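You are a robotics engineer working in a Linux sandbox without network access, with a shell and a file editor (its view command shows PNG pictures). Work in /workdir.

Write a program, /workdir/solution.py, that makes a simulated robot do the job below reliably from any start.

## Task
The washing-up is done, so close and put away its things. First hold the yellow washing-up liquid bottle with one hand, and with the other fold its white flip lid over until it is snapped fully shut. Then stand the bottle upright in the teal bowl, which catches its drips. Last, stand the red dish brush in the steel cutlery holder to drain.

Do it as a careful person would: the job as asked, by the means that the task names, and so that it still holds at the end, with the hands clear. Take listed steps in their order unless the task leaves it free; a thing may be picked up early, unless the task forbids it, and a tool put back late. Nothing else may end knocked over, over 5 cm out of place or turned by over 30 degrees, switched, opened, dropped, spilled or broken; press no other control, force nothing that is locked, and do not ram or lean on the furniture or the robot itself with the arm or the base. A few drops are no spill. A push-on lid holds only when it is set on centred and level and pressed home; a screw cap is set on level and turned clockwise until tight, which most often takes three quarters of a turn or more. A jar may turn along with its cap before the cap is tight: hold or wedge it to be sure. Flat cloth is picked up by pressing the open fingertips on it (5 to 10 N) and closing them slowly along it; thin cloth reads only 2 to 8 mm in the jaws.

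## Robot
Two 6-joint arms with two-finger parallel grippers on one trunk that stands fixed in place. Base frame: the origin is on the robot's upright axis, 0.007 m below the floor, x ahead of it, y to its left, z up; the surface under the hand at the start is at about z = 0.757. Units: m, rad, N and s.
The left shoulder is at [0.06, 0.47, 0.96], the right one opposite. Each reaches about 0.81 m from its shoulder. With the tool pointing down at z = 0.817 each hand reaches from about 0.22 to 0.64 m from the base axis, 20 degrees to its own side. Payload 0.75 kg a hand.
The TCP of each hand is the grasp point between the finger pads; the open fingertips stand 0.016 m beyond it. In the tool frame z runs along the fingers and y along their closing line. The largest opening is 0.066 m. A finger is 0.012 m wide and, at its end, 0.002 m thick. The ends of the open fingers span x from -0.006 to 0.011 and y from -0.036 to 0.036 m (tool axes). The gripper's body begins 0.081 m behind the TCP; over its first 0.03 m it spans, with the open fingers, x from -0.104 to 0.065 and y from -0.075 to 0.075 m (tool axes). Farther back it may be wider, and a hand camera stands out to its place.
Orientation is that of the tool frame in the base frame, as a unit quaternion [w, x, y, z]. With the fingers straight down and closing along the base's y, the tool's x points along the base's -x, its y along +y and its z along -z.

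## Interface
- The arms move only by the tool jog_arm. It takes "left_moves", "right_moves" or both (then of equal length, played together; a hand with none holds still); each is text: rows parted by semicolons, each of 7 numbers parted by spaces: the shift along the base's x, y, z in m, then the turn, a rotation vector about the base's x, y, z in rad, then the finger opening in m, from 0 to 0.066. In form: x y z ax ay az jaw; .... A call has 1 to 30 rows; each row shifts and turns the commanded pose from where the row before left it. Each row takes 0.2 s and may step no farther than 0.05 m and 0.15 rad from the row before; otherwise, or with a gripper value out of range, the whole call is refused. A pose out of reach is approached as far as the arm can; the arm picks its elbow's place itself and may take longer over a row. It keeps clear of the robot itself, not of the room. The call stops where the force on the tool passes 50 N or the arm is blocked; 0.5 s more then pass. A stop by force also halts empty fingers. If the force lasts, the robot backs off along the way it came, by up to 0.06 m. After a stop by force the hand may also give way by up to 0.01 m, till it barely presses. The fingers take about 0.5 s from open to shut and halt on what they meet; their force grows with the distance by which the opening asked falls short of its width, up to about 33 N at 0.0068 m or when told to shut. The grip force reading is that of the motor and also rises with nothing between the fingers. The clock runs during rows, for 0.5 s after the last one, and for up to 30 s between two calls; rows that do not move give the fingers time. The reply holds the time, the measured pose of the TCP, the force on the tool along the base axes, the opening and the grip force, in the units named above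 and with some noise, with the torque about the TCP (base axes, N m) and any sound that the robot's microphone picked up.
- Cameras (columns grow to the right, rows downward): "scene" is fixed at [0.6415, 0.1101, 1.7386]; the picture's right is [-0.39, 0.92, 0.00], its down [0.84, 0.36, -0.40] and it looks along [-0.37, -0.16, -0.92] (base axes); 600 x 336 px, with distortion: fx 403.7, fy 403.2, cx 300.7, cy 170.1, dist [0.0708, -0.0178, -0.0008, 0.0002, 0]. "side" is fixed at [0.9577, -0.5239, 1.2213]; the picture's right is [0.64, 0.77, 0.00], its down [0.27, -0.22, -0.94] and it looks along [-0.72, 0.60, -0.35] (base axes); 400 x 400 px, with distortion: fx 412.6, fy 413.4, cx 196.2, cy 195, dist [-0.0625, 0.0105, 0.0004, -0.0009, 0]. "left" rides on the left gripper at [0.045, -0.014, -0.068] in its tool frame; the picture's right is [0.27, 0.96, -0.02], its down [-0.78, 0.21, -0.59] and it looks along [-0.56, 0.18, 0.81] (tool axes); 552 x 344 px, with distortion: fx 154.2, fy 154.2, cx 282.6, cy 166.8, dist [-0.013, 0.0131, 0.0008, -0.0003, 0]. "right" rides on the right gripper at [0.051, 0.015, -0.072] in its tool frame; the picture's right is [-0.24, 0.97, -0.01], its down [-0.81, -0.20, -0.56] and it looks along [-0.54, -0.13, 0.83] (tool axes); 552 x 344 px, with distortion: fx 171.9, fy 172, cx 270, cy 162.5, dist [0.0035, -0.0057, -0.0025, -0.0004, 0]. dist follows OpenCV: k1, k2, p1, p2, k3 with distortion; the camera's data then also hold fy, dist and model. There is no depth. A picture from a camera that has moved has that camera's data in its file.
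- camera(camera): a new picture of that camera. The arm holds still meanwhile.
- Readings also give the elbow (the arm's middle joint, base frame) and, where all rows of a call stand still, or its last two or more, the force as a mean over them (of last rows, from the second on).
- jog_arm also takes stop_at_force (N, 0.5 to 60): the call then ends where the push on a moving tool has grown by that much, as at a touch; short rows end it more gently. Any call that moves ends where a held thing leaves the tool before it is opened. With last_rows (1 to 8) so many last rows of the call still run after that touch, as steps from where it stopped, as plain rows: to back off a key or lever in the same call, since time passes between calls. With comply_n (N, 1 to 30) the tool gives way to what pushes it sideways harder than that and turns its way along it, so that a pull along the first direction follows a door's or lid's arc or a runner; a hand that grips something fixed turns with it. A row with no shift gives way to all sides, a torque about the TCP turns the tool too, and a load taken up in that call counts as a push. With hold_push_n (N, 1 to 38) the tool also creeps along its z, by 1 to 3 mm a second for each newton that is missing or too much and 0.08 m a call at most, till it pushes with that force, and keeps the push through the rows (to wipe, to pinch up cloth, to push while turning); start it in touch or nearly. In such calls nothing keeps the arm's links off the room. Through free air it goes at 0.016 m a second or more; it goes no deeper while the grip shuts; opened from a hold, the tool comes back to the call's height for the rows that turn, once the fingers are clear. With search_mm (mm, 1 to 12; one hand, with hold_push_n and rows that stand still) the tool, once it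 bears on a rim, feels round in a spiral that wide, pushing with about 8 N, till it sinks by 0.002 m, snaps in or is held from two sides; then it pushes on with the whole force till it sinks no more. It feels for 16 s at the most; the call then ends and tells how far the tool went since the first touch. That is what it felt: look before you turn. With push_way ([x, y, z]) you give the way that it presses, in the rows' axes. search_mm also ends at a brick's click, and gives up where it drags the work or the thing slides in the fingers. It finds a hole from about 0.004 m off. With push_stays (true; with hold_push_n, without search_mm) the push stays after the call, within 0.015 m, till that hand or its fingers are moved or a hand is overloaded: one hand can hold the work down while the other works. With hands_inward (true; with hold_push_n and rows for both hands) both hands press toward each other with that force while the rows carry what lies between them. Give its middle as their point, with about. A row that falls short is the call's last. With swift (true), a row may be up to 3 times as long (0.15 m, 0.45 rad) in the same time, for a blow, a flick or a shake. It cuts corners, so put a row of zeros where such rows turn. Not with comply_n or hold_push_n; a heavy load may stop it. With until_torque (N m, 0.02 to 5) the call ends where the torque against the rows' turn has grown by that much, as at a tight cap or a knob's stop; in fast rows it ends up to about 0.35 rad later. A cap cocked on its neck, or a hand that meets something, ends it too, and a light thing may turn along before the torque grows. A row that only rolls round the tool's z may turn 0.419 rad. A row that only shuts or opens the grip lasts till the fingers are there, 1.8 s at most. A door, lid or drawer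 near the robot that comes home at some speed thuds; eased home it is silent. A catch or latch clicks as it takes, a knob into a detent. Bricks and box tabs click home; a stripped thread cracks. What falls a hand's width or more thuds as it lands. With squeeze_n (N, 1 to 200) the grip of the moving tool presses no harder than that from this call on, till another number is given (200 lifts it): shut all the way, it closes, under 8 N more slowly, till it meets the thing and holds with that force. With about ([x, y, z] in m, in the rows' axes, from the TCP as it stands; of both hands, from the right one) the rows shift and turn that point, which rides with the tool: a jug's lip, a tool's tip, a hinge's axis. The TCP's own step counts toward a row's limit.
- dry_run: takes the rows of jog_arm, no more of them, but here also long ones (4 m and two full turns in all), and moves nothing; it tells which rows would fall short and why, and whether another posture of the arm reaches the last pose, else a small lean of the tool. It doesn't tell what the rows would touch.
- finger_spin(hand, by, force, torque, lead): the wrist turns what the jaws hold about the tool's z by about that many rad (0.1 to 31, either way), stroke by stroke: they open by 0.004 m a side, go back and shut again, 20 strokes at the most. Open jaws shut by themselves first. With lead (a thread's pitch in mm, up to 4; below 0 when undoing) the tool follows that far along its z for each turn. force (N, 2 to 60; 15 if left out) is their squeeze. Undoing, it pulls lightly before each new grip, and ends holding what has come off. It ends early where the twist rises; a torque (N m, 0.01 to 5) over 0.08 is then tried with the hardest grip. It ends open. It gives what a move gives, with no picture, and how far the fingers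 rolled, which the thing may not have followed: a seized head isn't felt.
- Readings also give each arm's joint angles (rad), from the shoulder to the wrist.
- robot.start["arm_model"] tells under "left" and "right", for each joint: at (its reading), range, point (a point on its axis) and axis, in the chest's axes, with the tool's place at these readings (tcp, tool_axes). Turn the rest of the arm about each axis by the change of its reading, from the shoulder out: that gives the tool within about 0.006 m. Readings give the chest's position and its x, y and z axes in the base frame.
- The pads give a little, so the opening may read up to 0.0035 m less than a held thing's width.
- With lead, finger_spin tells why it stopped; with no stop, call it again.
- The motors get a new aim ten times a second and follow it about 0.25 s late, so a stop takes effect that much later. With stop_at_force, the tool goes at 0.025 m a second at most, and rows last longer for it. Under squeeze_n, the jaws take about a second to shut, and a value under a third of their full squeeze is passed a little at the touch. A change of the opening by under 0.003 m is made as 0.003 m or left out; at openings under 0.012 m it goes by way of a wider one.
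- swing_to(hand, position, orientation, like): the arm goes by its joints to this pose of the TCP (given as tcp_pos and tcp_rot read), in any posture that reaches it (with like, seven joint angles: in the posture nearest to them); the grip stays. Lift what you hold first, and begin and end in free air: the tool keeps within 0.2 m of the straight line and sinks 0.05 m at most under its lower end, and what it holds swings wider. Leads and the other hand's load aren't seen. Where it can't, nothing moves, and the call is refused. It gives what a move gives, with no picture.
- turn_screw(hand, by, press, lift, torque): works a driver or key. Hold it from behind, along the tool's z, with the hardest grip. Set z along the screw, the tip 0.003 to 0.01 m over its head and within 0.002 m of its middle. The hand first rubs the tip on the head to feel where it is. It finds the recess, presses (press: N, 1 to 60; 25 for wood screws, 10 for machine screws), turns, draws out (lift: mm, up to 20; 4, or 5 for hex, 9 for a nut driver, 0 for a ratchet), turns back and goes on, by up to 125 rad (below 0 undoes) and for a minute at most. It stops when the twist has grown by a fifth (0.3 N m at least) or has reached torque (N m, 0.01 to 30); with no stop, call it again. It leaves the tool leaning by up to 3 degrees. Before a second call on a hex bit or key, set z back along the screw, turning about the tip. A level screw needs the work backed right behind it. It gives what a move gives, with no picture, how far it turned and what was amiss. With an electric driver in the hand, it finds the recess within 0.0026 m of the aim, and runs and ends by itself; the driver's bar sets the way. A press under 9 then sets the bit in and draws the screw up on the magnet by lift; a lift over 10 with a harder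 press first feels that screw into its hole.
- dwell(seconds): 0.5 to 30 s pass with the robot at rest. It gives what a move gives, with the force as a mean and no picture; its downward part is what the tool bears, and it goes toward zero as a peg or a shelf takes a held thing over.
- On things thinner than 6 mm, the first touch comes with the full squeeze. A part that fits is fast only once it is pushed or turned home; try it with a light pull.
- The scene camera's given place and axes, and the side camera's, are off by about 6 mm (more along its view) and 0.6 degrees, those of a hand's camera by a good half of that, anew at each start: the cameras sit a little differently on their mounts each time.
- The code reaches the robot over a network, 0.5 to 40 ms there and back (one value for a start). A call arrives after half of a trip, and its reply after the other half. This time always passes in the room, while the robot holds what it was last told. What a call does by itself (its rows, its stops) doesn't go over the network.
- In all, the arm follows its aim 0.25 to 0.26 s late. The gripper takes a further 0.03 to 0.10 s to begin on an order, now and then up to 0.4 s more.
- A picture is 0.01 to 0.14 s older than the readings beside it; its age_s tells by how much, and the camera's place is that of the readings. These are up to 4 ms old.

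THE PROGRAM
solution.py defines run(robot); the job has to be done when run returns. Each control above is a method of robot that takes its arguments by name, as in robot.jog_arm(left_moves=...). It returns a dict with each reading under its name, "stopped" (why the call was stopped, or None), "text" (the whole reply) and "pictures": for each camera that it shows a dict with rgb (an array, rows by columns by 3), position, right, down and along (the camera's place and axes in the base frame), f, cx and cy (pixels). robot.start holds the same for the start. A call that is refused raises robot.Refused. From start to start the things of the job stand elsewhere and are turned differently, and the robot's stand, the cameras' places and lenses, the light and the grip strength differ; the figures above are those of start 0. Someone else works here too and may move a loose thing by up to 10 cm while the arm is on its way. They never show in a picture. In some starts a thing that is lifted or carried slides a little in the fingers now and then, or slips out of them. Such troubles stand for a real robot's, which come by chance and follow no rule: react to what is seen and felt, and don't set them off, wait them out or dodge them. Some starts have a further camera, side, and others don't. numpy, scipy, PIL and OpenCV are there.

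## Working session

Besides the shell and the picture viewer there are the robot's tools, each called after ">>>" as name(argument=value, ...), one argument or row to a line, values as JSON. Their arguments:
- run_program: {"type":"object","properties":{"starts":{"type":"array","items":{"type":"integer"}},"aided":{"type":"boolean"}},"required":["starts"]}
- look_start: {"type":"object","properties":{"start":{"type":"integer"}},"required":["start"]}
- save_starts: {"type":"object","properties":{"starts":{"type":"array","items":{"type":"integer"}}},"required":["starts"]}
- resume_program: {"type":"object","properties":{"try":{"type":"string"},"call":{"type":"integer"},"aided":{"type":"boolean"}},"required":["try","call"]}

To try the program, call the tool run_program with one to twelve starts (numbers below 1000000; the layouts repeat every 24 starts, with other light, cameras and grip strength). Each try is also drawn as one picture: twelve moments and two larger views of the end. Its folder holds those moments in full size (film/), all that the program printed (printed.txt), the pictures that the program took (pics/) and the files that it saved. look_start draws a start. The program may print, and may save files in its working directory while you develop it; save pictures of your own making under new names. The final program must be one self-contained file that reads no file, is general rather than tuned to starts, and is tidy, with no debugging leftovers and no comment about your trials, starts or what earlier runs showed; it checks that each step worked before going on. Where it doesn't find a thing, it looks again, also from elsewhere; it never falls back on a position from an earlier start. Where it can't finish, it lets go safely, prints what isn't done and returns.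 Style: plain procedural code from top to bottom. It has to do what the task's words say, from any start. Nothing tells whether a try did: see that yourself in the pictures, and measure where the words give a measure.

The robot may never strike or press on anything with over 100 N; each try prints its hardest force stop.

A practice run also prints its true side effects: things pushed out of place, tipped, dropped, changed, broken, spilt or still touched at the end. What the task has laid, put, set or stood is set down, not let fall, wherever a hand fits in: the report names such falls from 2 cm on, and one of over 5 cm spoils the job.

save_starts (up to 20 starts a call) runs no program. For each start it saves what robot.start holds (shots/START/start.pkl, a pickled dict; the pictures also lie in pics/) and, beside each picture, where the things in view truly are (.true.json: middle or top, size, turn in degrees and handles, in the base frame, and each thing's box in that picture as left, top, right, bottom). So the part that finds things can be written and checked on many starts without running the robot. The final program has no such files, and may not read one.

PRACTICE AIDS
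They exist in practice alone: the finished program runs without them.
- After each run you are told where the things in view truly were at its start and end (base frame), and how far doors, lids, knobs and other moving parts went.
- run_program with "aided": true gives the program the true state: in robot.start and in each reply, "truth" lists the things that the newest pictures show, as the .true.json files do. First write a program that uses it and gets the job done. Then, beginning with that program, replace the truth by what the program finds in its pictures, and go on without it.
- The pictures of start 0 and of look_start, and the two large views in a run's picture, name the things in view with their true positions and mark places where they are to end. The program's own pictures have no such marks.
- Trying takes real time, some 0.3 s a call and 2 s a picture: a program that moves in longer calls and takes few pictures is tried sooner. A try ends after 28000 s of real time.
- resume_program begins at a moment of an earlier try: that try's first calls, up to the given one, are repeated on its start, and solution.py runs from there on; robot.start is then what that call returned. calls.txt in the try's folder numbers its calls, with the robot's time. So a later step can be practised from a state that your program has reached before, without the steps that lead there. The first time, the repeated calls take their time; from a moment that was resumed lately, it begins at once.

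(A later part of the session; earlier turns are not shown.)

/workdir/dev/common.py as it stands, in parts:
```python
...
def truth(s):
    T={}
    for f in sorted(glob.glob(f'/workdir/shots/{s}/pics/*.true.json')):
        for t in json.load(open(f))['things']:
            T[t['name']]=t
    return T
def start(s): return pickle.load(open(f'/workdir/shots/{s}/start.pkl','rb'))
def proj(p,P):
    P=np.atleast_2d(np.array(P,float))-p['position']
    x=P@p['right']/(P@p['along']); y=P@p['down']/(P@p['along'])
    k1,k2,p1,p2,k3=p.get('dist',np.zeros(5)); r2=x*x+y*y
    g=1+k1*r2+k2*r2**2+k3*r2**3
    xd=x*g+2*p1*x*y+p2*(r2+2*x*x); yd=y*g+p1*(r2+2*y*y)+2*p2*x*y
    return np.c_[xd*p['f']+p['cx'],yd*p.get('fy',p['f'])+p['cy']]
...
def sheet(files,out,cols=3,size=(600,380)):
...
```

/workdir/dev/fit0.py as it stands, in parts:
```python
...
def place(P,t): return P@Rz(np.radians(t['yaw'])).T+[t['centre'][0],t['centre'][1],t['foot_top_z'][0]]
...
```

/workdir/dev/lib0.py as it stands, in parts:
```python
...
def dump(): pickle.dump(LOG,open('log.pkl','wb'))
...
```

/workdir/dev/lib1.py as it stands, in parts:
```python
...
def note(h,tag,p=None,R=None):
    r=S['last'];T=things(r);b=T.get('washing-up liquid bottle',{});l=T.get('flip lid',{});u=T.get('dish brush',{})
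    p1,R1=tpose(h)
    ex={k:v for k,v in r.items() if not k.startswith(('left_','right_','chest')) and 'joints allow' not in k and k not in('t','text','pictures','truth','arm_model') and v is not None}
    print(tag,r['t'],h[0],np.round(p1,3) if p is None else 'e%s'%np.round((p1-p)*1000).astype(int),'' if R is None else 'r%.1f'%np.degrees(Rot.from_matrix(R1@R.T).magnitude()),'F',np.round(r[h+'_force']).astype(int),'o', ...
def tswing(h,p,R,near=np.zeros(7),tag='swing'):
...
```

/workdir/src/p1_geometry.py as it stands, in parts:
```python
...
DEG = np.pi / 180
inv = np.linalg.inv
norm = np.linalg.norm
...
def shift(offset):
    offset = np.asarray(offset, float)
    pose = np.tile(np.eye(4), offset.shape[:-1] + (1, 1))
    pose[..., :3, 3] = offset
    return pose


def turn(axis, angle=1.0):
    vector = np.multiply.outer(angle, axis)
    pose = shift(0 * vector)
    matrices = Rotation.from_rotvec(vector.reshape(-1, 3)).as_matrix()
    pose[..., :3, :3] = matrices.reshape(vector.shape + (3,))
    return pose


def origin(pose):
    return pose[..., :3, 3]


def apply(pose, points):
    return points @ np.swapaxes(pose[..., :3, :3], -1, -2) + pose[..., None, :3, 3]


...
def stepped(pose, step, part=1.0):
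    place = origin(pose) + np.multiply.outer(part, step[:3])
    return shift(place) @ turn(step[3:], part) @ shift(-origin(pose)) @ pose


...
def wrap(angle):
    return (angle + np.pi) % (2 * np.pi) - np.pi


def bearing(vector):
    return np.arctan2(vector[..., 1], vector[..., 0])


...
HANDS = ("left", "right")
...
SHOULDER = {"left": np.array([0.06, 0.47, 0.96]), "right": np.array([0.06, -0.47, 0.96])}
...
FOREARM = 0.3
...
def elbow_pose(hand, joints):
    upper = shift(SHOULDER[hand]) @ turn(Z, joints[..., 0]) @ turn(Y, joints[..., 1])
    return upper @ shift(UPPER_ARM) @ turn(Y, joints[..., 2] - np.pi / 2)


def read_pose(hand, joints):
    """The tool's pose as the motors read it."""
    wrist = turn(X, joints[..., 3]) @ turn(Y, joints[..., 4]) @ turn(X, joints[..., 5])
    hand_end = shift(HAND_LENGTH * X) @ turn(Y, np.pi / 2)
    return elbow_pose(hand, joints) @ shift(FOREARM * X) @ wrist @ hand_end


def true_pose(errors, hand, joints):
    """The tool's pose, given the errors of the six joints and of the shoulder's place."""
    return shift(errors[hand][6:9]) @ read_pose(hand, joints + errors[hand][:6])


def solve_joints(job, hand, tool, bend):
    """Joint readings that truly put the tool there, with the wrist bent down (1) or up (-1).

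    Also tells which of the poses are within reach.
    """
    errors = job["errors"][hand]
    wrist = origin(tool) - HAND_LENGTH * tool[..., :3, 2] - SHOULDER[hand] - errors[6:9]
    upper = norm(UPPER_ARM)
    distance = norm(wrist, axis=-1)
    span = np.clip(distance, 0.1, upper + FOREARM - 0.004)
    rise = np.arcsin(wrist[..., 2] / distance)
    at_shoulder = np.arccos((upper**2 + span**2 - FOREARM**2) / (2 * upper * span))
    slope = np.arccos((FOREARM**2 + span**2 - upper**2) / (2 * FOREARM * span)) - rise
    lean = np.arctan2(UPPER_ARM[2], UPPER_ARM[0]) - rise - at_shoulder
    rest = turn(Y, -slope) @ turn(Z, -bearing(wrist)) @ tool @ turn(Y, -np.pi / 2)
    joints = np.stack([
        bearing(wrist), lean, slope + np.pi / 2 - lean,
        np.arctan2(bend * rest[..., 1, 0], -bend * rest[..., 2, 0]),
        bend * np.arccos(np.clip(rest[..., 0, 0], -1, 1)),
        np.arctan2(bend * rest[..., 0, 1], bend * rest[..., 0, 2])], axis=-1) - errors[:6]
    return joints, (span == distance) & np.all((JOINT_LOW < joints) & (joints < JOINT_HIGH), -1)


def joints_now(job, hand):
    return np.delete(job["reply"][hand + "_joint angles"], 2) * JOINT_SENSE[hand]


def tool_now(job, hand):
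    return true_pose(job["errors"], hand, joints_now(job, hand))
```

View /workdir/pics/a.png

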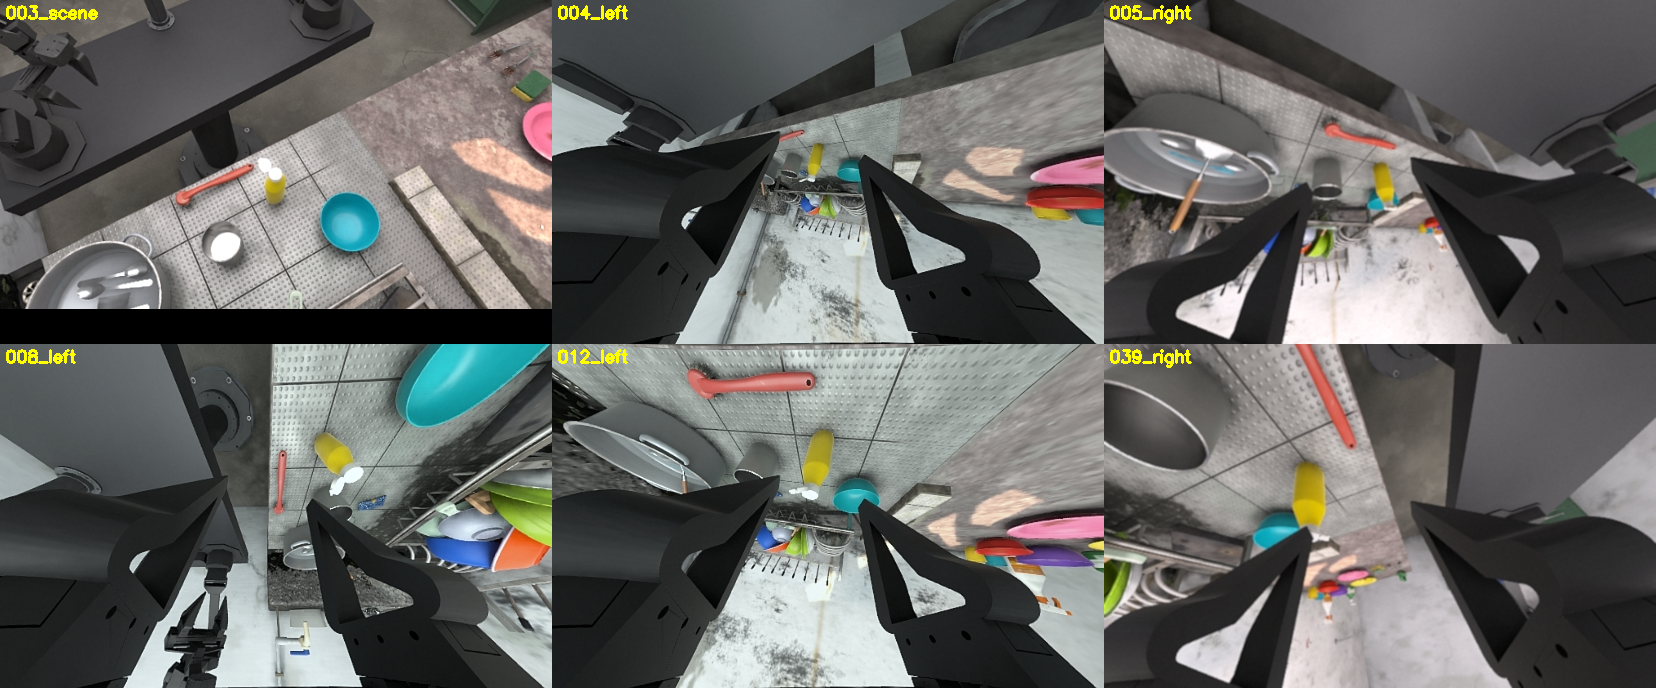

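```bash
cd /workdir/src; cat > p2_things.py <<'E'
# ---------------------------------------------------------------- shapes

def solid(*profile):
    """Points on an upright solid of oval rings: (height, half width along x, along y) in mm."""
    angles = np.arange(0, 360, 12) * DEG
    return np.array([(a * np.cos(t), b * np.sin(t), z) for z, a, b in profile for t in angles]) / 1000


# Balls are rows of x, y, z and radius. The brush lies bristles down with its head toward +x.
HANDLE = np.array([
    [-125, -120, -110, -80, -50, -20, 10, 40, 65, 90], [0] * 10,
    [8.9, 7.8, 10.1, 12.4, 15.9, 22.1, 29.5, 35.1, 36.9, 33.2],
    [5.2, 10.4, 11.7, 12.4, 12.5, 10.8, 8.6, 8.1, 9.3, 11.7]]).T / 1000
HANDLE_RINGS = [ball[:3] + ball[3] * solid((0, 750, 1000))[::2, ::-1] for ball in HANDLE]
UNIT_BALL = solid((-900, 450, 450), (-350, 950, 950), (350, 950, 950), (900, 450, 450))[::3]

# The convex parts that make up each thing's outline, from the middle of its underside.
PARTS = {
    "bottle": [solid((0, 16, 22.5), (9, 25, 31.5), (116, 25, 31.5), (157, 13, 17), (162, 14, 14))],
    "bowl": [solid((0, 37, 37), (18, 60, 60), (37, 69, 69), (56, 75, 75), (75.5, 77.7, 77.7))],
    "brush": [np.vstack(HANDLE_RINGS[i:i + 3]) for i in range(len(HANDLE) - 2)]
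    + [solid((26.7, 20.4, 20.4), (34.7, 20.4, 20.4), (41.7, 10, 10)) + 0.0973 * X],
    "holder": [solid((0, 48, 48), (115, 50, 50))],
}
BALLS = {
    "bottle": np.array([[0, 0, 30, 32], [0, 0, 65, 32], [0, 0, 100, 32], [0, 0, 135, 25],
                        [0, 0, 172, 19]]) / 1000,
    "brush": np.vstack([HANDLE, [0.099, 0, 0.02, 0.027]]),
}
RADIUS = {"bowl": 0.078, "holder": 0.049}
HEIGHT = {"bowl": 0.075, "holder": 0.115}
FLOOR = {"bowl": 0.007, "holder": 0.004}
COLOURED = ("bottle", "bowl", "brush")
HINGE = np.array([0.017, 0.0, 0.183])  # the lid opens toward the bottle's +x
LID_RADIUS = 0.017
PLATFORM_FRONT, PLATFORM_TOP = 0.185, 0.835  # the robot's own platform


def lid_pose(bottle, angle):
    return bottle @ shift(HINGE) @ turn(Y, angle) @ shift([-0.0175, 0, 0.003])


def thing_balls(job, name, pose):
    balls = BALLS[name]
    if name == "bottle":
        balls = np.vstack([balls, np.r_[origin(lid_pose(np.eye(4), job["lid"])), 0.02]])
    return placed_balls(pose, balls)


def placed_balls(pose, balls):
    centres = apply(pose, balls[:, :3])
    return np.concatenate([centres, 0 * centres[..., :1] + balls[:, 3:]], -1)


def arm_balls(job, hand, joints, opening):
    """Balls that cover the fingers (first), the gripper with its camera, and the forearm."""
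    finger = zip([11, 2, -9, -22, -39, -62], [6, 8, 10, 13, 19, 22])
    balls = [(3, side * (500 * opening + r - 3), z, r) for z, r in finger for side in (-1, 1)]
    balls += [(0, -55, -97, 24), (0, 55, -97, 24), (0, 0, -115, 36), (0, 0, -160, 38),
              (0, 0, -200, 38), (-55, 0, -112, 28), (-88, 0, -110, 28),
              (*(1000 * job["lens"][hand] - 10 * Z), 23)]
    forearm = np.array([(x, 0, 0, 0.038) for x in np.linspace(0, FOREARM - 0.05, 6)])
    return np.concatenate([
        placed_balls(true_pose(job["errors"], hand, joints), np.array(balls) / 1000),
        placed_balls(elbow_pose(hand, joints), forearm)], -2)


E
cat > p3_vision.py <<'E'
# ---------------------------------------------------------------- pictures

def colour_patches(rgb, name):
    """Where the picture has the thing's colour, and the edge points with their outward normals."""
    red, green, blue = cv2.split(rgb)
    hue, saturation, _ = cv2.split(cv2.cvtColor(rgb / 255, cv2.COLOR_RGB2HSV))
    if name == "bottle":
        tint, sure = np.minimum(red, green) - blue, (hue > 36) & (hue < 78) & (saturation > 0.5)
    elif name == "bowl":
        tint, sure = np.minimum(green, blue) - red, (hue > 158) & (hue < 202) & (saturation > 0.45)
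    else:
        tint, sure = red - np.maximum(green, blue), ((hue > 340) | (hue < 18)) & (saturation > 0.33)
    peak = cv2.dilate(np.where(sure & (tint > 22), tint, 0), np.ones((5, 5)))
    level = np.where(peak > 0, np.maximum(tint, 0) - peak / 2, -10)
    mask = ndimage.binary_fill_holes(level > 0)
    soft = cv2.GaussianBlur(mask.astype(np.float32), (0, 0), 1.5)
    outward = -np.dstack(np.gradient(soft)[::-1])
    edges = []
    for axis in (0, 1):
        row, col = np.nonzero(np.diff(mask, axis=axis))
        part = level[row, col] / (level[row, col] - level[row + 1 - axis, col + axis])
        normals = outward[row, col] / (norm(outward[row, col], axis=1, keepdims=True) + 1e-9)
        edges.append(np.c_[col + part * axis, row + part * (1 - axis), normals])
    return mask, np.vstack(edges)


def edge_directions(rgb):
    """Complex picture: twice the angle of each edge's normal, with a size of up to 1."""
    slope = cv2.Sobel(rgb, cv2.CV_32F, 1, 0) / 8 + 1j * cv2.Sobel(rgb, cv2.CV_32F, 0, 1) / 8
    doubled = ndimage.gaussian_filter((slope**2).mean(-1), 0.7)
    return doubled / (ndimage.gaussian_filter((abs(slope)**2).mean(-1), 1.5) + 16)


def make_view(job, camera, picture):
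    """A picture without lens distortion, with its edges and the posture of the robot."""
    lens = np.array([[picture["f"], 0, picture["cx"]],
                     [0, picture.get("fy", picture["f"]), picture["cy"]], [0, 0, 1]], float)
    distortion = np.array(picture.get("dist", np.zeros(5)), float)
    rgb = np.asarray(picture["rgb"], np.float32)
    maps = cv2.initUndistortRectifyMap(lens, distortion, None, lens, rgb.shape[1::-1], cv2.CV_32F)
    inside = cv2.remap(np.ones(rgb.shape[:2]), *maps, cv2.INTER_LINEAR) > 0.99
    rgb = cv2.remap(rgb, *maps, cv2.INTER_LINEAR, borderMode=cv2.BORDER_REPLICATE)
    rgb = cv2.GaussianBlur(rgb, (0, 0), 0.5)
    pose = shift(picture["position"])
    pose[:3, :3] = Rotation.from_matrix(
        np.c_[picture["right"], picture["down"], picture["along"]]).as_matrix()
    view = {"camera": camera, "lens": lens, "given pose": pose, "inside": inside, "rgb": rgb,
            "joints": {hand: joints_now(job, hand) for hand in HANDS},
            "opening": {hand: job["reply"][hand + "_opening"] for hand in HANDS},
            "patches": {name: colour_patches(rgb, name) for name in COLOURED},
            "directions": edge_directions(rgb)}
    place_view(job, view)
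    return view


def camera_pose(errors, view):
    camera = view["camera"]
    mount = shift(errors[camera][-6:-3]) @ turn(errors[camera][-3:])
    if camera not in HANDS:
        return view["given pose"] @ mount
    joints = view["joints"][camera]
    tool_error = true_pose(errors, camera, joints) @ inv(read_pose(camera, joints))
    return tool_error @ view["given pose"] @ mount


def place_view(job, view):
    """Works out where the camera truly was and which pixels the arms leave clear."""
    view["pose"] = camera_pose(job["errors"], view)
    arms = [arm_balls(job, hand, view["joints"][hand], view["opening"][hand]) for hand in HANDS]
    view["clear"] = view["inside"] & ~balls_mask(view, np.vstack(arms))


def project(view, points, pose=None):
    """Pixels of points in the base frame, and how many pixels a metre spans there."""
    local = apply(inv(view["pose"] if pose is None else pose), points)
    scale = np.diag(view["lens"])[:2] / np.maximum(local[..., 2:], 0.005)
    return local[..., :2] * scale + view["lens"][:2, 2], scale[..., 0]


def sample(image, pixels):
    """The image's values at these pixels; zero outside it."""
    col, row = np.moveaxis(np.round(pixels).astype(int), -1, 0)
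    inside = (0 <= row) & (row < image.shape[0]) & (0 <= col) & (col < image.shape[1])
    return image[row * inside, col * inside] * inside


def parts_mask(view, parts, border=0):
    mask = np.zeros(np.add(view["inside"].shape, 2 * border), np.uint8)
    for part in parts:
        part = part[apply(inv(view["pose"]), part)[:, 2] > 0.005]
        if len(part):
            pixels = np.round(project(view, part)[0] + border).astype(np.int32)
            cv2.fillConvexPoly(mask, cv2.convexHull(pixels), 1)
    return mask > 0


def balls_mask(view, balls):
    ahead = apply(inv(view["pose"]), balls[:, :3])[:, 2] > balls[:, 3]
    return parts_mask(view, [ball[:3] + (ball[3] + 0.002) * UNIT_BALL for ball in balls[ahead]])


# ---------------------------------------------------------------- fitting outlines

def match_outline(view, name, pose, reach):
    """Pairs coloured edges with points of the thing's outline that face the same way."""
    pixels = [project(view, apply(pose, part))[0] for part in PARTS[name]]
    blur = 1 + 0.001 * view["lens"][0, 0] / norm(middle(name, pose) - origin(view["pose"]))
    reach = reach * blur
    low, high = np.vstack(pixels).min(0) - reach, np.vstack(pixels).max(0) + reach
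    edges = view["patches"][name][1]
    edges = edges[np.all((low < edges[:, :2]) & (edges[:, :2] < high), 1)]
    edges = edges[sample(view["clear"], edges[:, :2])]
    seen, facing = np.hsplit(edges[::len(edges) // 160 + 1], 2)
    nearest = np.full(len(seen), np.inf)
    points, normals = np.zeros((len(seen), 3)), np.zeros((len(seen), 2))
    for part, corners in zip(PARTS[name], pixels):
        first = cv2.convexHull(corners.astype(np.float32), returnPoints=False)[:, 0]
        second = np.roll(first, -1)
        sides = corners[second] - corners[first]
        lengths = norm(sides, axis=1, keepdims=True) + 1e-9
        outward = sides[:, ::-1] * [1, -1] / lengths
        gaps = seen @ outward.T - np.sum(outward * corners[first], 1)
        side = np.where(facing @ outward.T > 0.7, gaps, -np.inf).argmax(1)
        offset = seen - corners[first[side]]
        along = np.clip(np.sum(offset * sides[side], 1, keepdims=True) / lengths[side]**2, 0, 1)
        distance = norm(offset - along * sides[side], axis=1)
        better = distance < nearest
        points[better] = (part[first[side]] * (1 - along) + part[second[side]] * along)[better]
        normals[better], nearest[better] = outward[side][better], distance[better]
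    near = nearest < reach
    return points[near], seen[near], normals[near] / blur


def fit_outlines(views, unpack, spread, tolerances):
    """Robust least squares on the outlines, with a tolerance (pixels) that narrows step by step.

    unpack turns the unknowns into camera poses and things' poses; spread is how far each
    unknown is expected to lie from zero.
    """
    def misfit(values):
        cameras, poses = unpack(values * spread)
        return np.concatenate([
            np.sum(normals * (project(views[i], apply(poses[name], points), cameras[i])[0] - seen), 1)
            for i, name, points, seen, normals in matches])

    values, unit = np.zeros(len(spread)), np.eye(len(spread))
    for tolerance in tolerances:
        cameras, poses = unpack(values * spread)
        matches = [(i, name, *match_outline({**view, "pose": cameras[i]}, name, pose, 4 * tolerance))
                   for i, view in enumerate(views) for name, pose in poses.items()]
        gaps = misfit(values)
        slopes = np.array([misfit(values + 1e-4 * way) - gaps for way in unit]) / 1e-4
        weighted = slopes / (tolerance**2 + gaps**2)
        values = values - np.linalg.solve(weighted @ slopes.T + unit, weighted @ gaps + values)
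    return values * spread


def middle(name, pose):
    return apply(pose, np.vstack(PARTS[name])).mean(-2)


def fit_pose(views, name, guess, spread, tolerances=(6, 4, 3, 2, 1.5, 1, 0.7, 0.7)):
    centre = shift(middle(name, guess))

    def unpack(step):
        return [view["pose"] for view in views], {name: stepped(centre, step) @ inv(centre) @ guess}

    return unpack(fit_outlines(views, unpack, spread, tolerances))[1][name]


def agreement(job, views, name, pose):
    """For each view, the shares of the outline that are seen there and that are plainly missing."""
    shares = []
    for view in views:
        border = 100
        mask = parts_mask(view, [apply(pose, part) for part in PARTS[name]], border)
        rims = cv2.findContours(mask.astype(np.uint8), cv2.RETR_EXTERNAL, cv2.CHAIN_APPROX_NONE)[0]
        outline = np.vstack(rims)[::2, 0] - border if rims else np.full((1, 2), -border)
        _, edges, normals = match_outline(view, name, pose, 1.5)
        spacing = 2 + len(outline) / 80
        seen = norm(outline[:, None] - edges, axis=2).min(1, initial=np.inf) < spacing
        covered = [view["patches"][other][0] for other in COLOURED if other != name]
        if "holder" in job["things"]:
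            covered.append(parts_mask(view, [apply(job["things"]["holder"], PARTS["holder"][0])]))
        if name == "bottle":
            covered.append(balls_mask(view, thing_balls(job, name, pose)[-2:]))
        plain = sample(view["clear"] & ~np.any(covered, 0), outline)
        shares.append((seen.mean(), (plain & ~seen).mean()))
    return np.transpose(shares)


# ---------------------------------------------------------------- finding things

STANDING = np.array([0.05, 0.05, 0.0003, 0.001, 0.001, 0.6])  # spread of a pose on the counter
ANYHOW = np.array([0.03, 0.03, 0.02, 0.3, 0.3, 0.3])
WORK_LOW, WORK_HIGH = np.array([0.17, -0.56]), np.array([0.8, 0.56])  # what the arms can reach


def guesses(job, view, name, fallen):
    """Rough poses for the thing, from the view's larger patches of its colour."""
    labels, _ = ndimage.label(view["patches"][name][0])
    sizes = np.bincount(labels.ravel())[1:]
    height = 0.025 if fallen or name == "brush" else 0.06
    for label in np.argsort(-sizes)[:5]:
        row, col = np.nonzero(labels == label + 1)
        rays = np.c_[col, row, np.ones(len(row))] @ (view["pose"][:3, :3] @ inv(view["lens"])).T
        if sizes[label] < 40 or rays[:, 2].max() > -0.1:
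            continue
        eye = origin(view["pose"])
        spots = eye + rays * (job["counter"] + height - eye[2]) / rays[:, 2:]
        centre = spots.mean(0)
        widths, axes = np.linalg.eigh(np.cov(spots[:, :2].T))
        if np.any(centre[:2] < WORK_LOW) or np.any(centre[:2] > WORK_HIGH) or widths[1] < 0.009**2:
            continue
        at = shift(centre) @ turn(Z, bearing(axes[:, 1]))
        if not fallen:
            for heading in {"bowl": [0], "bottle": [0, 90], "brush": [0, 180]}[name]:
                yield at @ turn(Z, heading * DEG) @ shift(-height * Z)
        elif name == "bottle":
            for heading, tilt in product((0, 180), (90, 50)):
                yield at @ turn(Z, heading * DEG) @ turn(Y, tilt * DEG) @ shift(-0.07 * Z)
        elif name == "brush":
            for heading, roll in product((0, 180), (0, 90, 180, 270)):
                yield at @ turn(Z, heading * DEG) @ turn(X, roll * DEG) @ shift(-height * Z)


def best_pose(job, views, name, poses):
    """The pose that the views bear out best and how well, from 0 (not at all) to 1."""
    best, best_support, quality = None, 0.15, 0.0
    for pose in poses:
        seen, missing = agreement(job, views, name, pose)
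        if seen.sum() - missing.sum() > best_support and seen.max() > 0.3:
            best, best_support = pose, seen.sum() - missing.sum()
            quality = seen.sum() / (seen.sum() + missing.sum())
    return best, quality


def find_coloured(job, views, name):
    """Tries where the thing last was, then anywhere on the counter, then fallen over."""
    poses = [fit_pose(views, name, job["things"][name], STANDING)] if name in job["things"] else []
    pose, quality = best_pose(job, views, name, poses)
    for fallen, spread in ((False, STANDING), (True, ANYHOW)):
        if quality > 0.8:
            break
        poses = []
        for view in views:
            rough = [fit_pose([view], name, guess, spread, (8, 5, 3, 2, 1))
                     for guess in guesses(job, view, name, fallen)]
            rough, _ = best_pose(job, [view], name, rough)
            if rough is not None:
                poses.append(fit_pose(views, name, rough, spread))
        rival, rival_quality = best_pose(job, views, name, poses)
        if rival_quality > quality + 0.05:
            pose, quality = rival, rival_quality
    return pose


def disc_scores(views, discs, radius, thickness=0.0):
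    """How well edges in the views run along the outline of each of these discs."""
    angles = np.arange(0, 360, 12) * DEG
    ring = apply(discs, radius * np.c_[np.cos(angles), np.sin(angles), 0 * angles])
    scores = 0
    for view in views:
        sight = origin(view["pose"]) - ring
        axis = discs[:, None, :3, 2]
        near_side = np.sum(sight * (ring - origin(discs)[:, None]), -1, keepdims=True)
        face = -np.sign(near_side * np.sum(sight * axis, -1, keepdims=True))
        pixels = project(view, ring + face * axis * thickness / 2)[0]
        flat = project(view, ring)[0] @ [1, 1j]
        tangent = np.roll(flat, 1, -1) - np.roll(flat, -1, -1)
        edges = sample(view["directions"] * view["clear"], pixels)
        scores = scores - np.real(edges * np.exp(-2j * np.angle(tangent))).mean(-1)
    return scores


def grid(*axes):
    return np.stack(np.meshgrid(*axes), -1).reshape(-1, len(axes))


def find_holder(job, views):
    """The steel holder has no colour of its own, so it is found by the circle of its rim."""
    spots = grid(*map(np.arange, WORK_LOW, WORK_HIGH, [0.005] * 2), [job["counter"]])
    rim = shift(HEIGHT["holder"] * Z)
    scores = disc_scores(views, shift(spots) @ rim, RADIUS["holder"])
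    nearby = grid(*[np.linspace(-0.003, 0.003, 5)] * 2, [0])
    poses = shift(np.vstack(spots[np.argsort(-scores)[:20], None] + nearby))
    scores = disc_scores(views, poses @ rim, RADIUS["holder"])
    job["dbg"] = (poses, scores)
    return poses[scores.argmax()]


def find_lid(job, views):
    """Sets which way the lid points, and with it the bottle's turn, and how far it is open."""
    options = grid(np.arange(0, 360, 4), np.arange(0, 151, 5)) * DEG
    bottles = job["things"]["bottle"] @ turn(Z, options[:, 0])
    scores = disc_scores(views, lid_pose(bottles, options[:, 1]), LID_RADIUS, 0.006)
    job["dbg"] = (options, scores)
    job["things"]["bottle"], job["lid"] = bottles[scores.argmax()], options[scores.argmax(), 1]


def calibrate(job, views):
    """Fits the errors of joints and camera mounts, the counter's height and the things' places."""
    names = [name for name in COLOURED if name in job["things"]]
    arm = np.r_[np.array([1, 1, 1, 3, 1.5, 3]) * DEG, [0.002] * 3, [0.003] * 3, [0.3 * DEG] * 3]
    spread = np.r_[arm, arm, [0.007] * 3, [0.6 * DEG] * 3, 0.01, [0.03, 0.03, 0.3] * len(names)]

    def unknowns(values):
        *cameras, rise, moves = np.split(values, [15, 30, 36, 37])
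        errors = {key: job["errors"][key] + more for key, more in zip((*HANDS, "scene"), cameras)}
        poses = {name: shift([x, y, rise[0]]) @ job["things"][name] @ turn(Z, angle)
                 for name, (x, y, angle) in zip(names, moves.reshape(-1, 3))}
        return errors, poses, job["counter"] + rise[0]

    def unpack(values):
        errors, poses, _ = unknowns(values)
        return [camera_pose(errors, view) for view in views], poses

    values = fit_outlines(views, unpack, spread, (10, 8, 6, 4, 3, 2, 1.5, 1, 1, 0.7, 0.7, 0.7))
    job["errors"], job["things"], job["counter"] = unknowns(values)
    for view in views:
        place_view(job, view)


E
cat > ../dev/t1.py <<'E'
import sys,time; sys.path.insert(0,'/workdir/dev')
from common import *
exec(''.join(open('/workdir/src/'+f).read() for f in('p1_geometry.py','p2_things.py','p3_vision.py')))
np.set_printoptions(suppress=True,precision=2,linewidth=200)
N={'bottle':'washing-up liquid bottle','bowl':'bowl','brush':'dish brush','holder':'spoon holder'}
def load(s,run='008'):
    L,_=pickle.load(open(f'/workdir/runs/{run}_start{s}/log.pkl','rb')); st=start(s)
    job=dict(reply=st,errors={'left':np.zeros(15),'right':np.zeros(15),'scene':np.zeros(6)},things={},counter=0.752,lid=0.)
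    job['lens']={h:apply(inv(tool_now(job,h)),np.array([st['pictures'][h]['position']]))[0] for h in HANDS}
    V=[]
    for c,p,r,_ in L[:-1]: job['reply']=r; V.append(make_view(job,c,p))
    return job,V
def err(job,T,n):
    t=T[N[n]];P=job['things'][n]
    return np.round(np.r_[(origin(P)[:2]-t.get('centre',t.get('top'))[:2])*1000,[np.degrees(wrap(bearing(P[:3,0])-t['yaw']*DEG))] if n in('bottle','brush') else []]).astype(int)
if __name__=='__main__':
  for s in map(int,sys.argv[1:]):
    t0=time.time(); job,V=load(s);T=truth(s); t1=time.time()
    for n in COLOURED:
        P=find_coloured(job,V[:1],n)
        if P is not None: job['things'][n]=P
        else: print('miss',n)
    t2=time.time(); calibrate(job,V); t3=time.time()
    job['things']['holder']=find_holder(job,V); P,sc=job['dbg']; far=norm(origin(P)-origin(job['things']['holder']),axis=1)>0.015; hs=(sc.max(),sc[far].max(initial=0)); t4=time.time()
    find_lid(job,V); o,sc=job['dbg']; far=abs(wrap(o[:,0]-o[sc.argmax(),0]))>0.5
    print(s,'dz %.1f'%(1000*(job['counter']-T[N['bottle']]['foot_top_z'][0])),*[err(job,T,n) for n in N],'lid %.0f'%(job['lid']/DEG-T['flip lid']['now']),'holder %.1f/%.1f'%hs,'lid %.1f/%.1f'%(sc.max(),sc[far].max()),'q',np.array([best_pose(job,V,n,[job['things'][n]])[1] for n in COLOURED]),'t',np.diff([t0,t1,t2,t3,t4]).round(1))
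    job.pop('dbg'); pickle.dump(job,open(f'/workdir/dev/job{s}.pkl','wb'))
E
cd ../dev; export OMP_NUM_THREADS=1; (python t1.py 0 1 4 5 6 8 > o1 2>&1 &  python t1.py 9 10 11 12 13 15 > o2 2>&1; wait); cat o1 o2
```

```text
0 dz -1.4 [ -31  -28 -146] [0 4] [0 4 0] [4 2] lid -35 holder 6.1/3.3 lid 3.2/1.8 q [0.   0.97 0.94] t [0.6 0.1 1.9 1.7]
1 dz -12.0 [-9  2 15] [-7  5] [-4  4  0] [-4  5] lid 0 holder 9.1/3.7 lid 3.4/1.7 q [0.86 0.96 0.89] t [0.5 0.1 1.9 1.7]
4 dz -0.2 [-2 -1  3] [-3 -2] [-2 -1  0] [-3  0] lid -0 holder 8.3/3.1 lid 6.4/3.3 q [0.88 0.96 0.96] t [0.5 0.1 2.  1.6]
5 dz -0.8 [-2  5 -3] [-4  4] [-1  3  0] [4 5] lid 0 holder 6.3/3.1 lid 7.4/3.0 q [0.86 0.93 0.94] t [0.4 0.1 1.8 1.6]
6 dz -4.7 [-3  1  1] [-3  0] [-2 -1  0] [ 2 -2] lid 0 holder 6.7/3.5 lid 7.0/3.6 q [0.94 0.98 0.9 ] t [0.4 0.1 1.9 1.6]
8 dz -1.6 [-3 -1  3] [-1 -1] [-4  1  0] [-5 -1] lid -0 holder 9.1/3.7 lid 8.8/4.5 q [0.91 0.98 0.88] t [0.5 0.1 1.9 1.6]
9 dz 0.0 [-4  3  2] [-5  4] [-5  1  0] [-6  5] lid -5 holder 7.4/3.9 lid 6.7/3.7 q [0.93 0.96 0.94] t [0.6 0.1 1.9 1.7]
10 dz -3.2 [-2 -2  0] [-1 -2] [-3 -2  0] [-2 -1] lid 0 holder 9.1/3.1 lid 7.6/3.8 q [0.88 0.95 0.95] t [0.5 0.1 1.9 1.6]
miss bottle
Traceback (most recent call last):
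  File "/workdir/dev/t1.py", line 25, in <module>
    find_lid(job,V); o,sc=job['dbg']; far=abs(wrap(o[:,0]-o[sc.argmax(),0]))>0.5
    ~~~~~~~~^^^^^^^
  File "<string>", line 501, in find_lid
KeyError: 'bottle'
```

```bash
cd /workdir/dev; cat > t2.py <<'E'
from t1 import *
def draw(job,v,zoom=None):
    im=np.clip(v['rgb'],0,255).astype(np.uint8)[:,:,::-1].copy()
    cv2.drawContours(im,cv2.findContours((~v['clear']).astype(np.uint8),cv2.RETR_LIST,1)[0],-1,(255,0,255),1)
    k=1;o=np.zeros(2)
    if zoom is not None:
        u,sc=project(v,np.array([zoom[0]])); k=170/(sc[0]*zoom[1]); o=170-k*u[0]; im=cv2.warpAffine(im,np.c_[np.eye(2)*k,o],(340,340),flags=cv2.INTER_CUBIC)
    for n,P in job['things'].items():
        for part in PARTS[n]+([apply(lid_pose(np.eye(4),job['lid']),solid((-3,17,17),(3,17,17)))] if n=='bottle' else []):
            cv2.polylines(im,[cv2.convexHull(np.round((project(v,apply(P,part))[0]*k+o)*16).astype(np.int32))],True,(255,0,0),1,cv2.LINE_AA,4)
    return im
if __name__=='__main__':
  for s in(1,4):
    job,V=load(s); job=pickle.load(open(f'job{s}.pkl','rb'))
    for it in range(2):
        for v in V: place_view(job,v)
        for h in HANDS: e=job['errors'][h]; print(s,h,e[:6]/DEG,e[6:12]*1000,e[12:]/DEG)
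        print(job['errors']['scene']*np.r_[[1000]*3,[57]*3],job['counter'])
        for n in COLOURED: print(n,*agreement(job,V,n,job['things'][n]))
        if s==4: break
        calibrate(job,V)
  ims=[]
  for s in(0,11,12,13,15):
    job,V=load(s); t=truth(s)[N['bottle']]; P=shift(t['centre'][:2]+[0.752])@turn(Z,t['yaw']*DEG); P=fit_pose(V[:1],'bottle',P,STANDING); job['things']['bottle']=P
    print(s,agreement(job,V[:1],'bottle',P).T); ims.append(draw(job,V[0],(t['centre'],0.12)))
  sheet(ims,'../pics/a.png',5,(300,300))
E
OMP_NUM_THREADS=1 python t2.py
```

```text
1 left [-0.25  1.24  0.78  0.59 -0.34  1.86] [ 0.64  4.3   4.48  7.71 -0.15  4.44] [ 0.39 -0.58 -0.57]
1 right [ 0.53  1.63 -1.28  1.23 -0.66 -2.33] [-0.18 -4.62 -3.19 -3.58 -3.06  1.03] [-0.28  0.42  0.29]
[ 2.86 -1.4   9.84  0.    0.42 -0.25] 0.7380196817191537
bottle [0.71 0.92 0.78 0.65 0.52 0.65 0.66 0.69 0.38 0.73 0.65] [0.2  0.   0.   0.02 0.32 0.14 0.05 0.08 0.29 0.1  0.  ]
bowl [0.93 0.97 0.43 0.11 0.35 0.   0.83 1.   0.84 0.99 0.64] [0.07 0.03 0.   0.   0.   0.   0.04 0.   0.16 0.01 0.  ]
brush [0.99 0.97 0.97 0.89 0.   0.3  0.45 0.9  0.53 0.   0.73] [0.01 0.03 0.03 0.11 0.   0.11 0.05 0.   0.25 0.   0.27]
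1 left [-0.33  1.61  0.89  0.43 -0.68  1.66] [0.67 6.33 7.24 9.45 0.37 5.86] [ 0.62 -0.75 -0.76]
1 right [ 0.68  2.06 -1.74  1.36 -0.51 -2.19] [-0.3  -6.74 -5.61 -4.15 -3.17  0.44] [-0.34  0.48  0.33]
[ 3.72  0.79 12.17  0.15  0.39 -0.29] 0.7354680522001034
bottle [0.71 0.92 0.78 0.66 0.54 0.71 0.67 0.69 0.37 0.75 0.63] [0.2  0.   0.16 0.02 0.3  0.1  0.02 0.06 0.5  0.1  0.15]
bowl [0.92 0.97 0.43 0.11 0.35 0.   0.82 1.   0.85 0.98 0.63] [0.08 0.03 0.   0.   0.   0.   0.04 0.   0.15 0.02 0.  ]
brush [0.99 0.96 0.97 0.9  0.   0.3  0.45 0.9  0.52 0.   0.73] [0.01 0.04 0.03 0.1  0.   0.11 0.05 0.   0.25 0.   0.27]
4 left [ 1.16  0.34 -0.87 -3.58  1.4  -3.45] [ 0.13  2.43  0.42  1.88 -0.91  7.38] [-0.22  0.13  0.  ]
4 right [ 0.11  0.65 -0.7  -0.    0.84 -1.15] [-0.24 -2.3   0.79  1.07  3.37 -1.12] [0.14 0.46 0.27]
[-0.86  5.81  8.66  0.39 -0.31  0.23] 0.7427713061086182
bottle [0.69 0.92 0.61 0.69 0.74 0.64 0.6  0.46 0.85 0.73 0.76] [0.06 0.   0.28 0.13 0.12 0.24 0.   0.   0.   0.14 0.03]
bowl [0.93 0.93 0.22 0.21 0.43 0.   0.86 0.34 0.85 0.48 0.91] [0.07 0.07 0.   0.   0.   0.   0.05 0.   0.   0.   0.09]
brush [0.99 0.87 1.   0.9  0.   0.48 0.27 0.64 0.28 0.   1.  ] [0.01 0.   0.   0.1  0.   0.17 0.   0.   0.   0.   0.  ]
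0 [[0.49 0.36]]
11 [[0.42 0.31]]
12 [[0.8 0. ]]
13 [[0.78 0.  ]]
15 [[0.74 0.  ]]
```

View /workdir/pics/a.png

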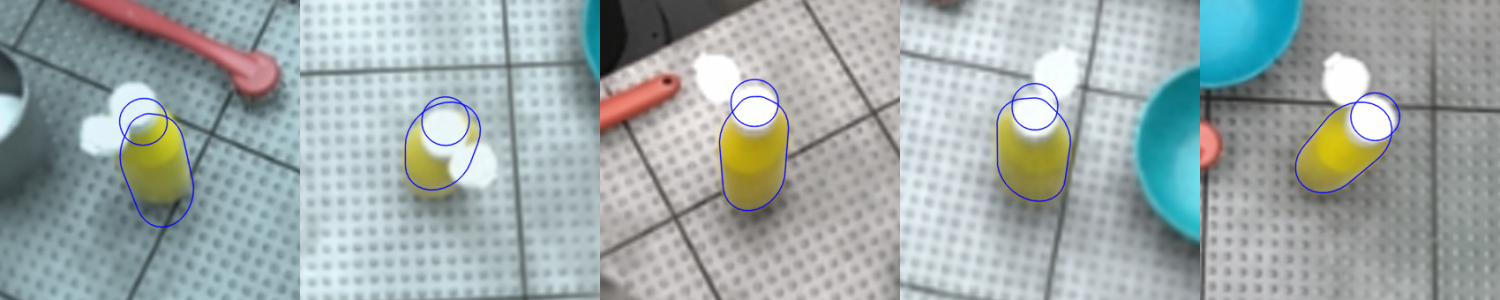

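```bash
cd /workdir/src; python - <<'E'
s=open('p3_vision.py').read()
a=s.index('    if name == "bottle":\n        tint'); b=s.index('    level = np.where')
s=s[:a]+'''    tint = {"bottle": np.minimum(red, green) - blue, "bowl": np.minimum(green, blue) - red,
            "brush": red - np.maximum(green, blue)}[name]
    own_hue, vivid = COLOURS[name]
    likely = (abs(wrap((hue - own_hue) * DEG)) < 21 * DEG) & (saturation > 0.6 * vivid) & (tint > 20)
    sure = ndimage.binary_propagation(likely & (saturation > vivid), mask=likely)
    peak = cv2.dilate(np.where(sure, tint, 0), np.ones((5, 5)))
'''+s[b:]
s=s.replace('''    rgb = cv2.GaussianBlur(rgb, (0, 0), 0.5)
''','''    rgb = cv2.GaussianBlur(white_balanced(rgb), (0, 0), 0.5)
''')
s=s.replace('def colour_patches','''def white_balanced(rgb):
    greys = rgb[(rgb.min(-1) > 70) & (rgb.max(-1) < 245) & (rgb.min(-1) > 0.7 * rgb.max(-1))]
    cast = np.median(greys / greys.mean(1, keepdims=True), 0) if len(greys) > 1000 else 1
    return rgb / cast


def colour_patches''')
s=s.replace('''    near = nearest < reach
''','''    near = (nearest < reach) & (points[:, 2] < NECK)  # the cap hides the top of the neck
''').replace('COLOURED','COLOURS')
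open('p3_vision.py','w').write(s)
s=open('p2_things.py').read()
s=s.replace('COLOURED = ("bottle", "bowl", "brush")','COLOURS = {"bottle": (55, 0.55), "bowl": (180, 0.5), "brush": (0, 0.4)}  # hue, saturation\nNECK = 0.15')
open('p2_things.py','w').write(s)
E
cd ../dev; sed -i s/COLOURED/COLOURS/ t1.py t2.py; export OMP_NUM_THREADS=1; (python t1.py 0 1 4 5 6 8 > o1 2>&1 &  python t1.py 9 10 11 12 13 15 > o2 2>&1; wait); cat o1 o2
cat > t3.py <<'E'
from t1 import *
out=[]
for s in map(int,sys.argv[1:]):
    _,V=load(s); job=pickle.load(open(f'job{s}.pkl','rb')); T=truth(s); z=T[N['bottle']]['foot_top_z'][0]
    P={n:shift(T[N[n]].get('centre',T[N[n]].get('top'))[:2]+[z])@turn(Z,T[N[n]]['yaw']*DEG) for n in COLOURS}
    for h in HANDS:
        W=[v for v in V if v['camera']==h]
        for mode in(0,1):
            spread=np.r_[np.array([1,1,1,3,1.5,3])*DEG,[1e-5]*3,[0.003]*3,[0.3*DEG]*3,[0.05*mode+1e-6]*4]
            def unpack(x):
                C=[]
                for v in W:
                    q=v['joints'][h];e=x[:15]+job['errors'][h]*np.r_[[1]*6,[0]*9]; E=elbow_pose(h,q); Tt=read_pose(h,q); c=origin(Tt)-0.13*Tt[:3,2]; w=origin(E)+0.3*E[:3,0]; Wf=E@turn(X,q[3])
                    tq=lambda p,a:np.cross(c-p,-Z)@a
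                    e[1:5]+=x[15:]*[tq(SHOULDER[h],E[:3,1])-0.4,tq(origin(E),E[:3,1])-0.3,tq(w,E[:3,0]),tq(w,Wf[:3,1])]
                    C.append(camera_pose({h:e},v))
                return C,P
            x=fit_outlines(W,unpack,spread,(10,6,4,3,2,1.5,1,1,.7,.7,.7)); C,_=unpack(x); g=[]
            for v,c in zip(W,C):
                v['pose']=c; r=[]
                for n in P: p,e,nn=match_outline(v,n,P[n],4); r.append(np.sum(nn*(project(v,apply(P[n],p))[0]-e),1))
                g.append(np.median(abs(np.concatenate(r))))
            print(s,h[0],mode,np.array(g),(x[9:12]*1000).round(),x[15:]*57 if mode else '',end=' ' if mode==0 else '\n')
E
python t3.py 0 1 4 6 10 12
```

```text
0 dz -1.8 [0 5 2] [-1  5] [0 4 0] [4 2] lid -5 holder 6.4/3.2 lid 7.9/2.9 q [0.92 0.95 0.94] t [1.  0.1 1.8 1.6]
1 dz -0.1 [0 1 0] [-2  2] [1 1 0] [-1  0] lid 0 holder 9.9/4.2 lid 6.4/3.0 q [0.92 0.97 0.89] t [0.9 0.1 1.8 1.6]
4 dz -0.1 [-24 -12 164] [-5  6] [-4  6  0] [-5  8] lid -125 holder 4.4/3.4 lid 1.4/1.3 q [0.   0.95 0.94] t [0.9 0.1 1.8 1.6]
5 dz -0.4 [-4  5  0] [-5  4] [ 3 28  0] [1 4] lid 0 holder 5.9/3.3 lid 7.8/2.3 q [0.89 0.94 0.63] t [0.9 0.1 1.8 1.6]
6 dz -2.6 [-3  1 -2] [-3  0] [-2 -1  0] [-3  0] lid 0 holder 6.5/3.5 lid 6.9/3.6 q [0.95 0.97 0.94] t [0.9 0.1 1.8 1.6]
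8 dz -1.1 [-3  0  2] [-2  0] [-4  1  0] [-5  0] lid -0 holder 9.1/3.7 lid 9.5/4.6 q [0.93 0.99 0.9 ] t [0.9 0.1 1.8 1.6]
9 dz 1.1 [-4  2  4] [-5  3] [-5  1  0] [-8  4] lid 0 holder 7.4/3.8 lid 6.5/3.3 q [0.95 0.97 0.95] t [1.  0.1 1.8 1.6]
10 dz -2.7 [-3 -1  0] [-1 -2] [-3 -1  0] [-4  0] lid 0 holder 9.1/3.4 lid 7.6/3.8 q [0.92 0.95 0.94] t [0.9 0.1 1.8 1.6]
11 dz -1.5 [ -5  -6 150] [12  0] [ 8  2 -1] [5 4] lid -15 holder 7.9/3.9 lid 2.3/1.9 q [0.   0.96 0.93] t [0.9 0.2 1.8 1.6]
12 dz -0.1 [ 0 -2  0] [ 0 -3] [-2 -1  0] [-3 -2] lid -1 holder 7.9/3.8 lid 5.1/2.6 q [0.94 0.94 0.93] t [0.9 0.1 1.8 1.6]
13 dz -1.5 [ 1  0 -1] [1 1] [3 1 0] [1 3] lid -5 holder 10.8/3.0 lid 5.1/3.6 q [0.88 0.87 0.97] t [0.9 0.1 1.8 1.6]
15 dz -0.3 [-1 -4  0] [-1 -3] [ 0 -4  0] [-3 -4] lid 0 holder 8.0/3.5 lid 7.1/3.2 q [0.95 0.98 0.92] t [0.9 0.1 1.8 1.6]
0 l 0 [0.27 0.1  0.14 0.16 0.19] [1. 2. 6.]  0 l 1 [0.23 0.09 0.15 0.12 0.16] [3. 2. 4.] [-1.74  0.31 -3.59  0.53]
0 r 0 [0.22 0.16 0.18 0.09 0.13] [ 0.  2. -5.]  0 r 1 [0.13 0.15 0.16 0.1  0.18] [ 2.  3. -4.] [ 1.08 -2.28 -1.86 -0.31]
1 l 0 [0.16 0.15 0.15 0.27 0.18] [5. 3. 3.]  1 l 1 [0.18 0.12 0.16 0.23 0.19] [6. 2. 2.] [-0.87  0.28 -2.06 -2.01]
1 r 0 [0.31 0.19 0.12 0.17 0.18] [-1.  0. -0.]  1 r 1 [0.22 0.18 0.13 0.15 0.11] [ 1. -0.  0.] [ 1.38 -1.33  5.41 -2.63]
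4 l 0 [0.13 0.15 0.11 0.12 0.13] [ 3. -2.  7.]  4 l 1 [0.13 0.15 0.1  0.12 0.12] [ 3. -2.  7.] [-0.42  0.34  0.66 -0.72]
4 r 0 [0.16 0.1  0.13 0.13 0.11] [ 1.  3. -1.]  4 r 1 [0.14 0.1  0.12 0.12 0.09] [ 1.  3. -1.] [-0.42 -1.   -1.35  1.26]
6 l 0 [0.28 0.15 0.24 0.22 0.16] [7. 3. 2.]  6 l 1 [0.29 0.16 0.21 0.19 0.14] [7. 4. 2.] [ 0.6   1.19 -1.65  0.86]
6 r 0 [0.15 0.13 0.16 0.18 0.11] [ 1.  2. -1.]  6 r 1 [0.11 0.1  0.19 0.17 0.13] [ 2.  3. -0.] [ 0.61 -0.6   0.23 -1.94]
10 l 0 [0.11 0.14 0.14 0.11 0.15] [ 1. -1.  2.]  10 l 1 [0.1  0.1  0.1  0.09 0.1 ] [0. 0. 3.] [ 0.36 -2.79 -2.34 -0.24]
10 r 0 [0.23 0.17 0.13 0.16 0.2 ] [2. 6. 2.]  10 r 1 [0.22 0.15 0.11 0.17 0.17] [1. 5. 0.] [-1.09 -0.12 -1.27  2.05]
12 l 0 [0.19 0.13 0.12 0.11 0.14] [ 1. -2.  1.]  12 l 1 [0.11 0.12 0.11 0.09 0.14] [ 1. -2.  2.] [ 0.67 -1.34  0.45 -1.27]
12 r 0 [0.14 0.16 0.12 0.14 0.12] [-1.  5. -3.]  12 r 1 [0.13 0.11 0.09 0.14 0.11] [-1.  4. -3.] [-0.99  1.11  1.66  1.49]
```

```bash
cd /workdir/src; python - <<'E'
s=open('p1_geometry.py').read()
s=s.replace('''"""The tool's pose, given the errors of the six joints and of the shoulder's place."""
    return shift(errors[hand][6:9]) @ read_pose(hand, joints + errors[hand][:6])''','''"""The tool's pose, given by how much each joint's reading is off."""
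    return read_pose(hand, joints + errors[hand][:6])''').replace(" - SHOULDER[hand] - errors[6:9]"," - SHOULDER[hand]")
open('p1_geometry.py','w').write(s)
s=open('p3_vision.py').read()
s=s.replace("[0.002] * 3, [0.003] * 3, [0.3","[0.003] * 3, [0.3").replace("[15, 30, 36, 37]","[12, 24, 30, 31]")
s=s.replace('''errors = {key: job["errors"][key] + more for key, more in zip((*HANDS, "scene"), cameras)}''','''errors = dict(zip((*HANDS, "scene"), cameras))''')
s=s.replace('''covered.append(balls_mask(view, thing_balls(job, name, pose)[-2:]))''','''lid_reach = 20 + 32 * np.sin(job["lid"] / 2)
            top = solid((160, 19, 19), (190, lid_reach, lid_reach))
            covered.append(parts_mask(view, [apply(pose, top)]))''')
s=s.replace('def find_coloured(job, views, name):','def find_coloured(job, views, name):').replace("        if quality > 0.8:\n","        if quality > 0.8 or (fallen and len(views) == 1):\n")
open('p3_vision.py','w').write(s)
s=open('../dev/t1.py').read().replace('zeros(15)','zeros(12)').replace('lid=0.)','lid=2.5)')
open('../dev/t1.py','w').write(s)
E
cd ../dev; export OMP_NUM_THREADS=1; (python t1.py 0 1 4 5 6 8 > o1 2>&1 &  python t1.py 9 10 11 12 13 15 > o2 2>&1; wait); cat o1 o2 | cut -c1-110
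cat > t4.py <<'E'
from t2 import *
tot=0;ims=[]
for s in(0,4,5,6,9,11):
    _,V=load(s); job=pickle.load(open(f'job{s}.pkl','rb'))
    for v in V: place_view(job,v)
    near=shift(grid(*[np.linspace(-0.008,0.008,11)]*2,[0]))@job['things']['holder']
    tot+=np.array([[disc_scores(V,near@shift(h*Z),r).max() for r in(.046,.047,.048,.049,.05,.051,.052)] for h in(0,.11,.113,.116,.119)])/6
    if s in(0,5): ims+=[draw(job,V[i],(origin(job['things']['holder'])+0.06*Z,0.12)) for i in(0,2,4,7,8,9)]
print(tot); sheet(ims,'../pics/a.png',6,(260,260))
E
python t4.py
```

```text
0 dz -2.5 [0 6 2] [-1  6] [0 4 0] [4 3] lid -5 holder 6.4/3.2 lid 8.0/2.8 q [0.92 0.95 0.93] t [1.  0.1 1.7 1.
1 dz 0.8 [ 1  2 -4] [-1  2] [2 1 0] [1 0] lid 0 holder 9.8/4.0 lid 6.5/3.1 q [0.93 0.97 0.88] t [0.9 0.1 1.6 1
4 dz 0.5 [-2 -2  3] [-2 -2] [-2 -1  0] [-3  0] lid -0 holder 8.1/3.1 lid 6.6/2.9 q [0.89 0.95 0.96] t [0.9 0.1
5 dz -0.8 [-4  5  0] [-5  4] [ 3 28  0] [1 4] lid 0 holder 5.7/3.2 lid 7.8/2.3 q [0.89 0.94 0.62] t [0.8 0.1 1
6 dz -2.3 [-1  1 -2] [-2  0] [-1 -1  0] [-2  1] lid 0 holder 6.4/3.5 lid 6.9/3.5 q [0.96 0.97 0.95] t [0.9 0.1
8 dz -1.6 [-3  0  2] [-2  0] [-5  1  0] [-5  0] lid -0 holder 9.0/3.8 lid 9.4/4.5 q [0.95 0.99 0.91] t [0.9 0.
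9 dz 1.1 [-4  2  4] [-4  3] [-4  1  0] [-6  5] lid 0 holder 7.5/3.9 lid 6.6/3.2 q [0.96 0.95 0.95] t [1.  0.1 
10 dz -2.5 [-3 -2  0] [ 0 -2] [-2 -1  0] [-4 -1] lid 0 holder 9.0/3.1 lid 7.5/3.8 q [0.92 0.95 0.94] t [0.9 0.
miss bottle
Traceback (most recent call last):
  File "/workdir/dev/t1.py", line 25, in <module>
    find_lid(job,V); o,sc=job['dbg']; far=abs(wrap(o[:,0]-o[sc.argmax(),0]))>0.5
    ~~~~~~~~^^^^^^^
  File "<string>", line 509, in find_lid
KeyError: 'bottle'
[[3.46 3.29 3.04 2.87 2.7  2.56 2.5 ]
 [7.09 7.63 7.9  7.68 6.96 6.21 5.54]
 [8.13 8.45 8.12 7.47 6.59 5.83 5.25]
 [8.68 8.26 7.51 6.8  6.15 5.71 5.22]
 [7.93 7.53 7.25 6.63 5.91 5.33 4.87]]
```

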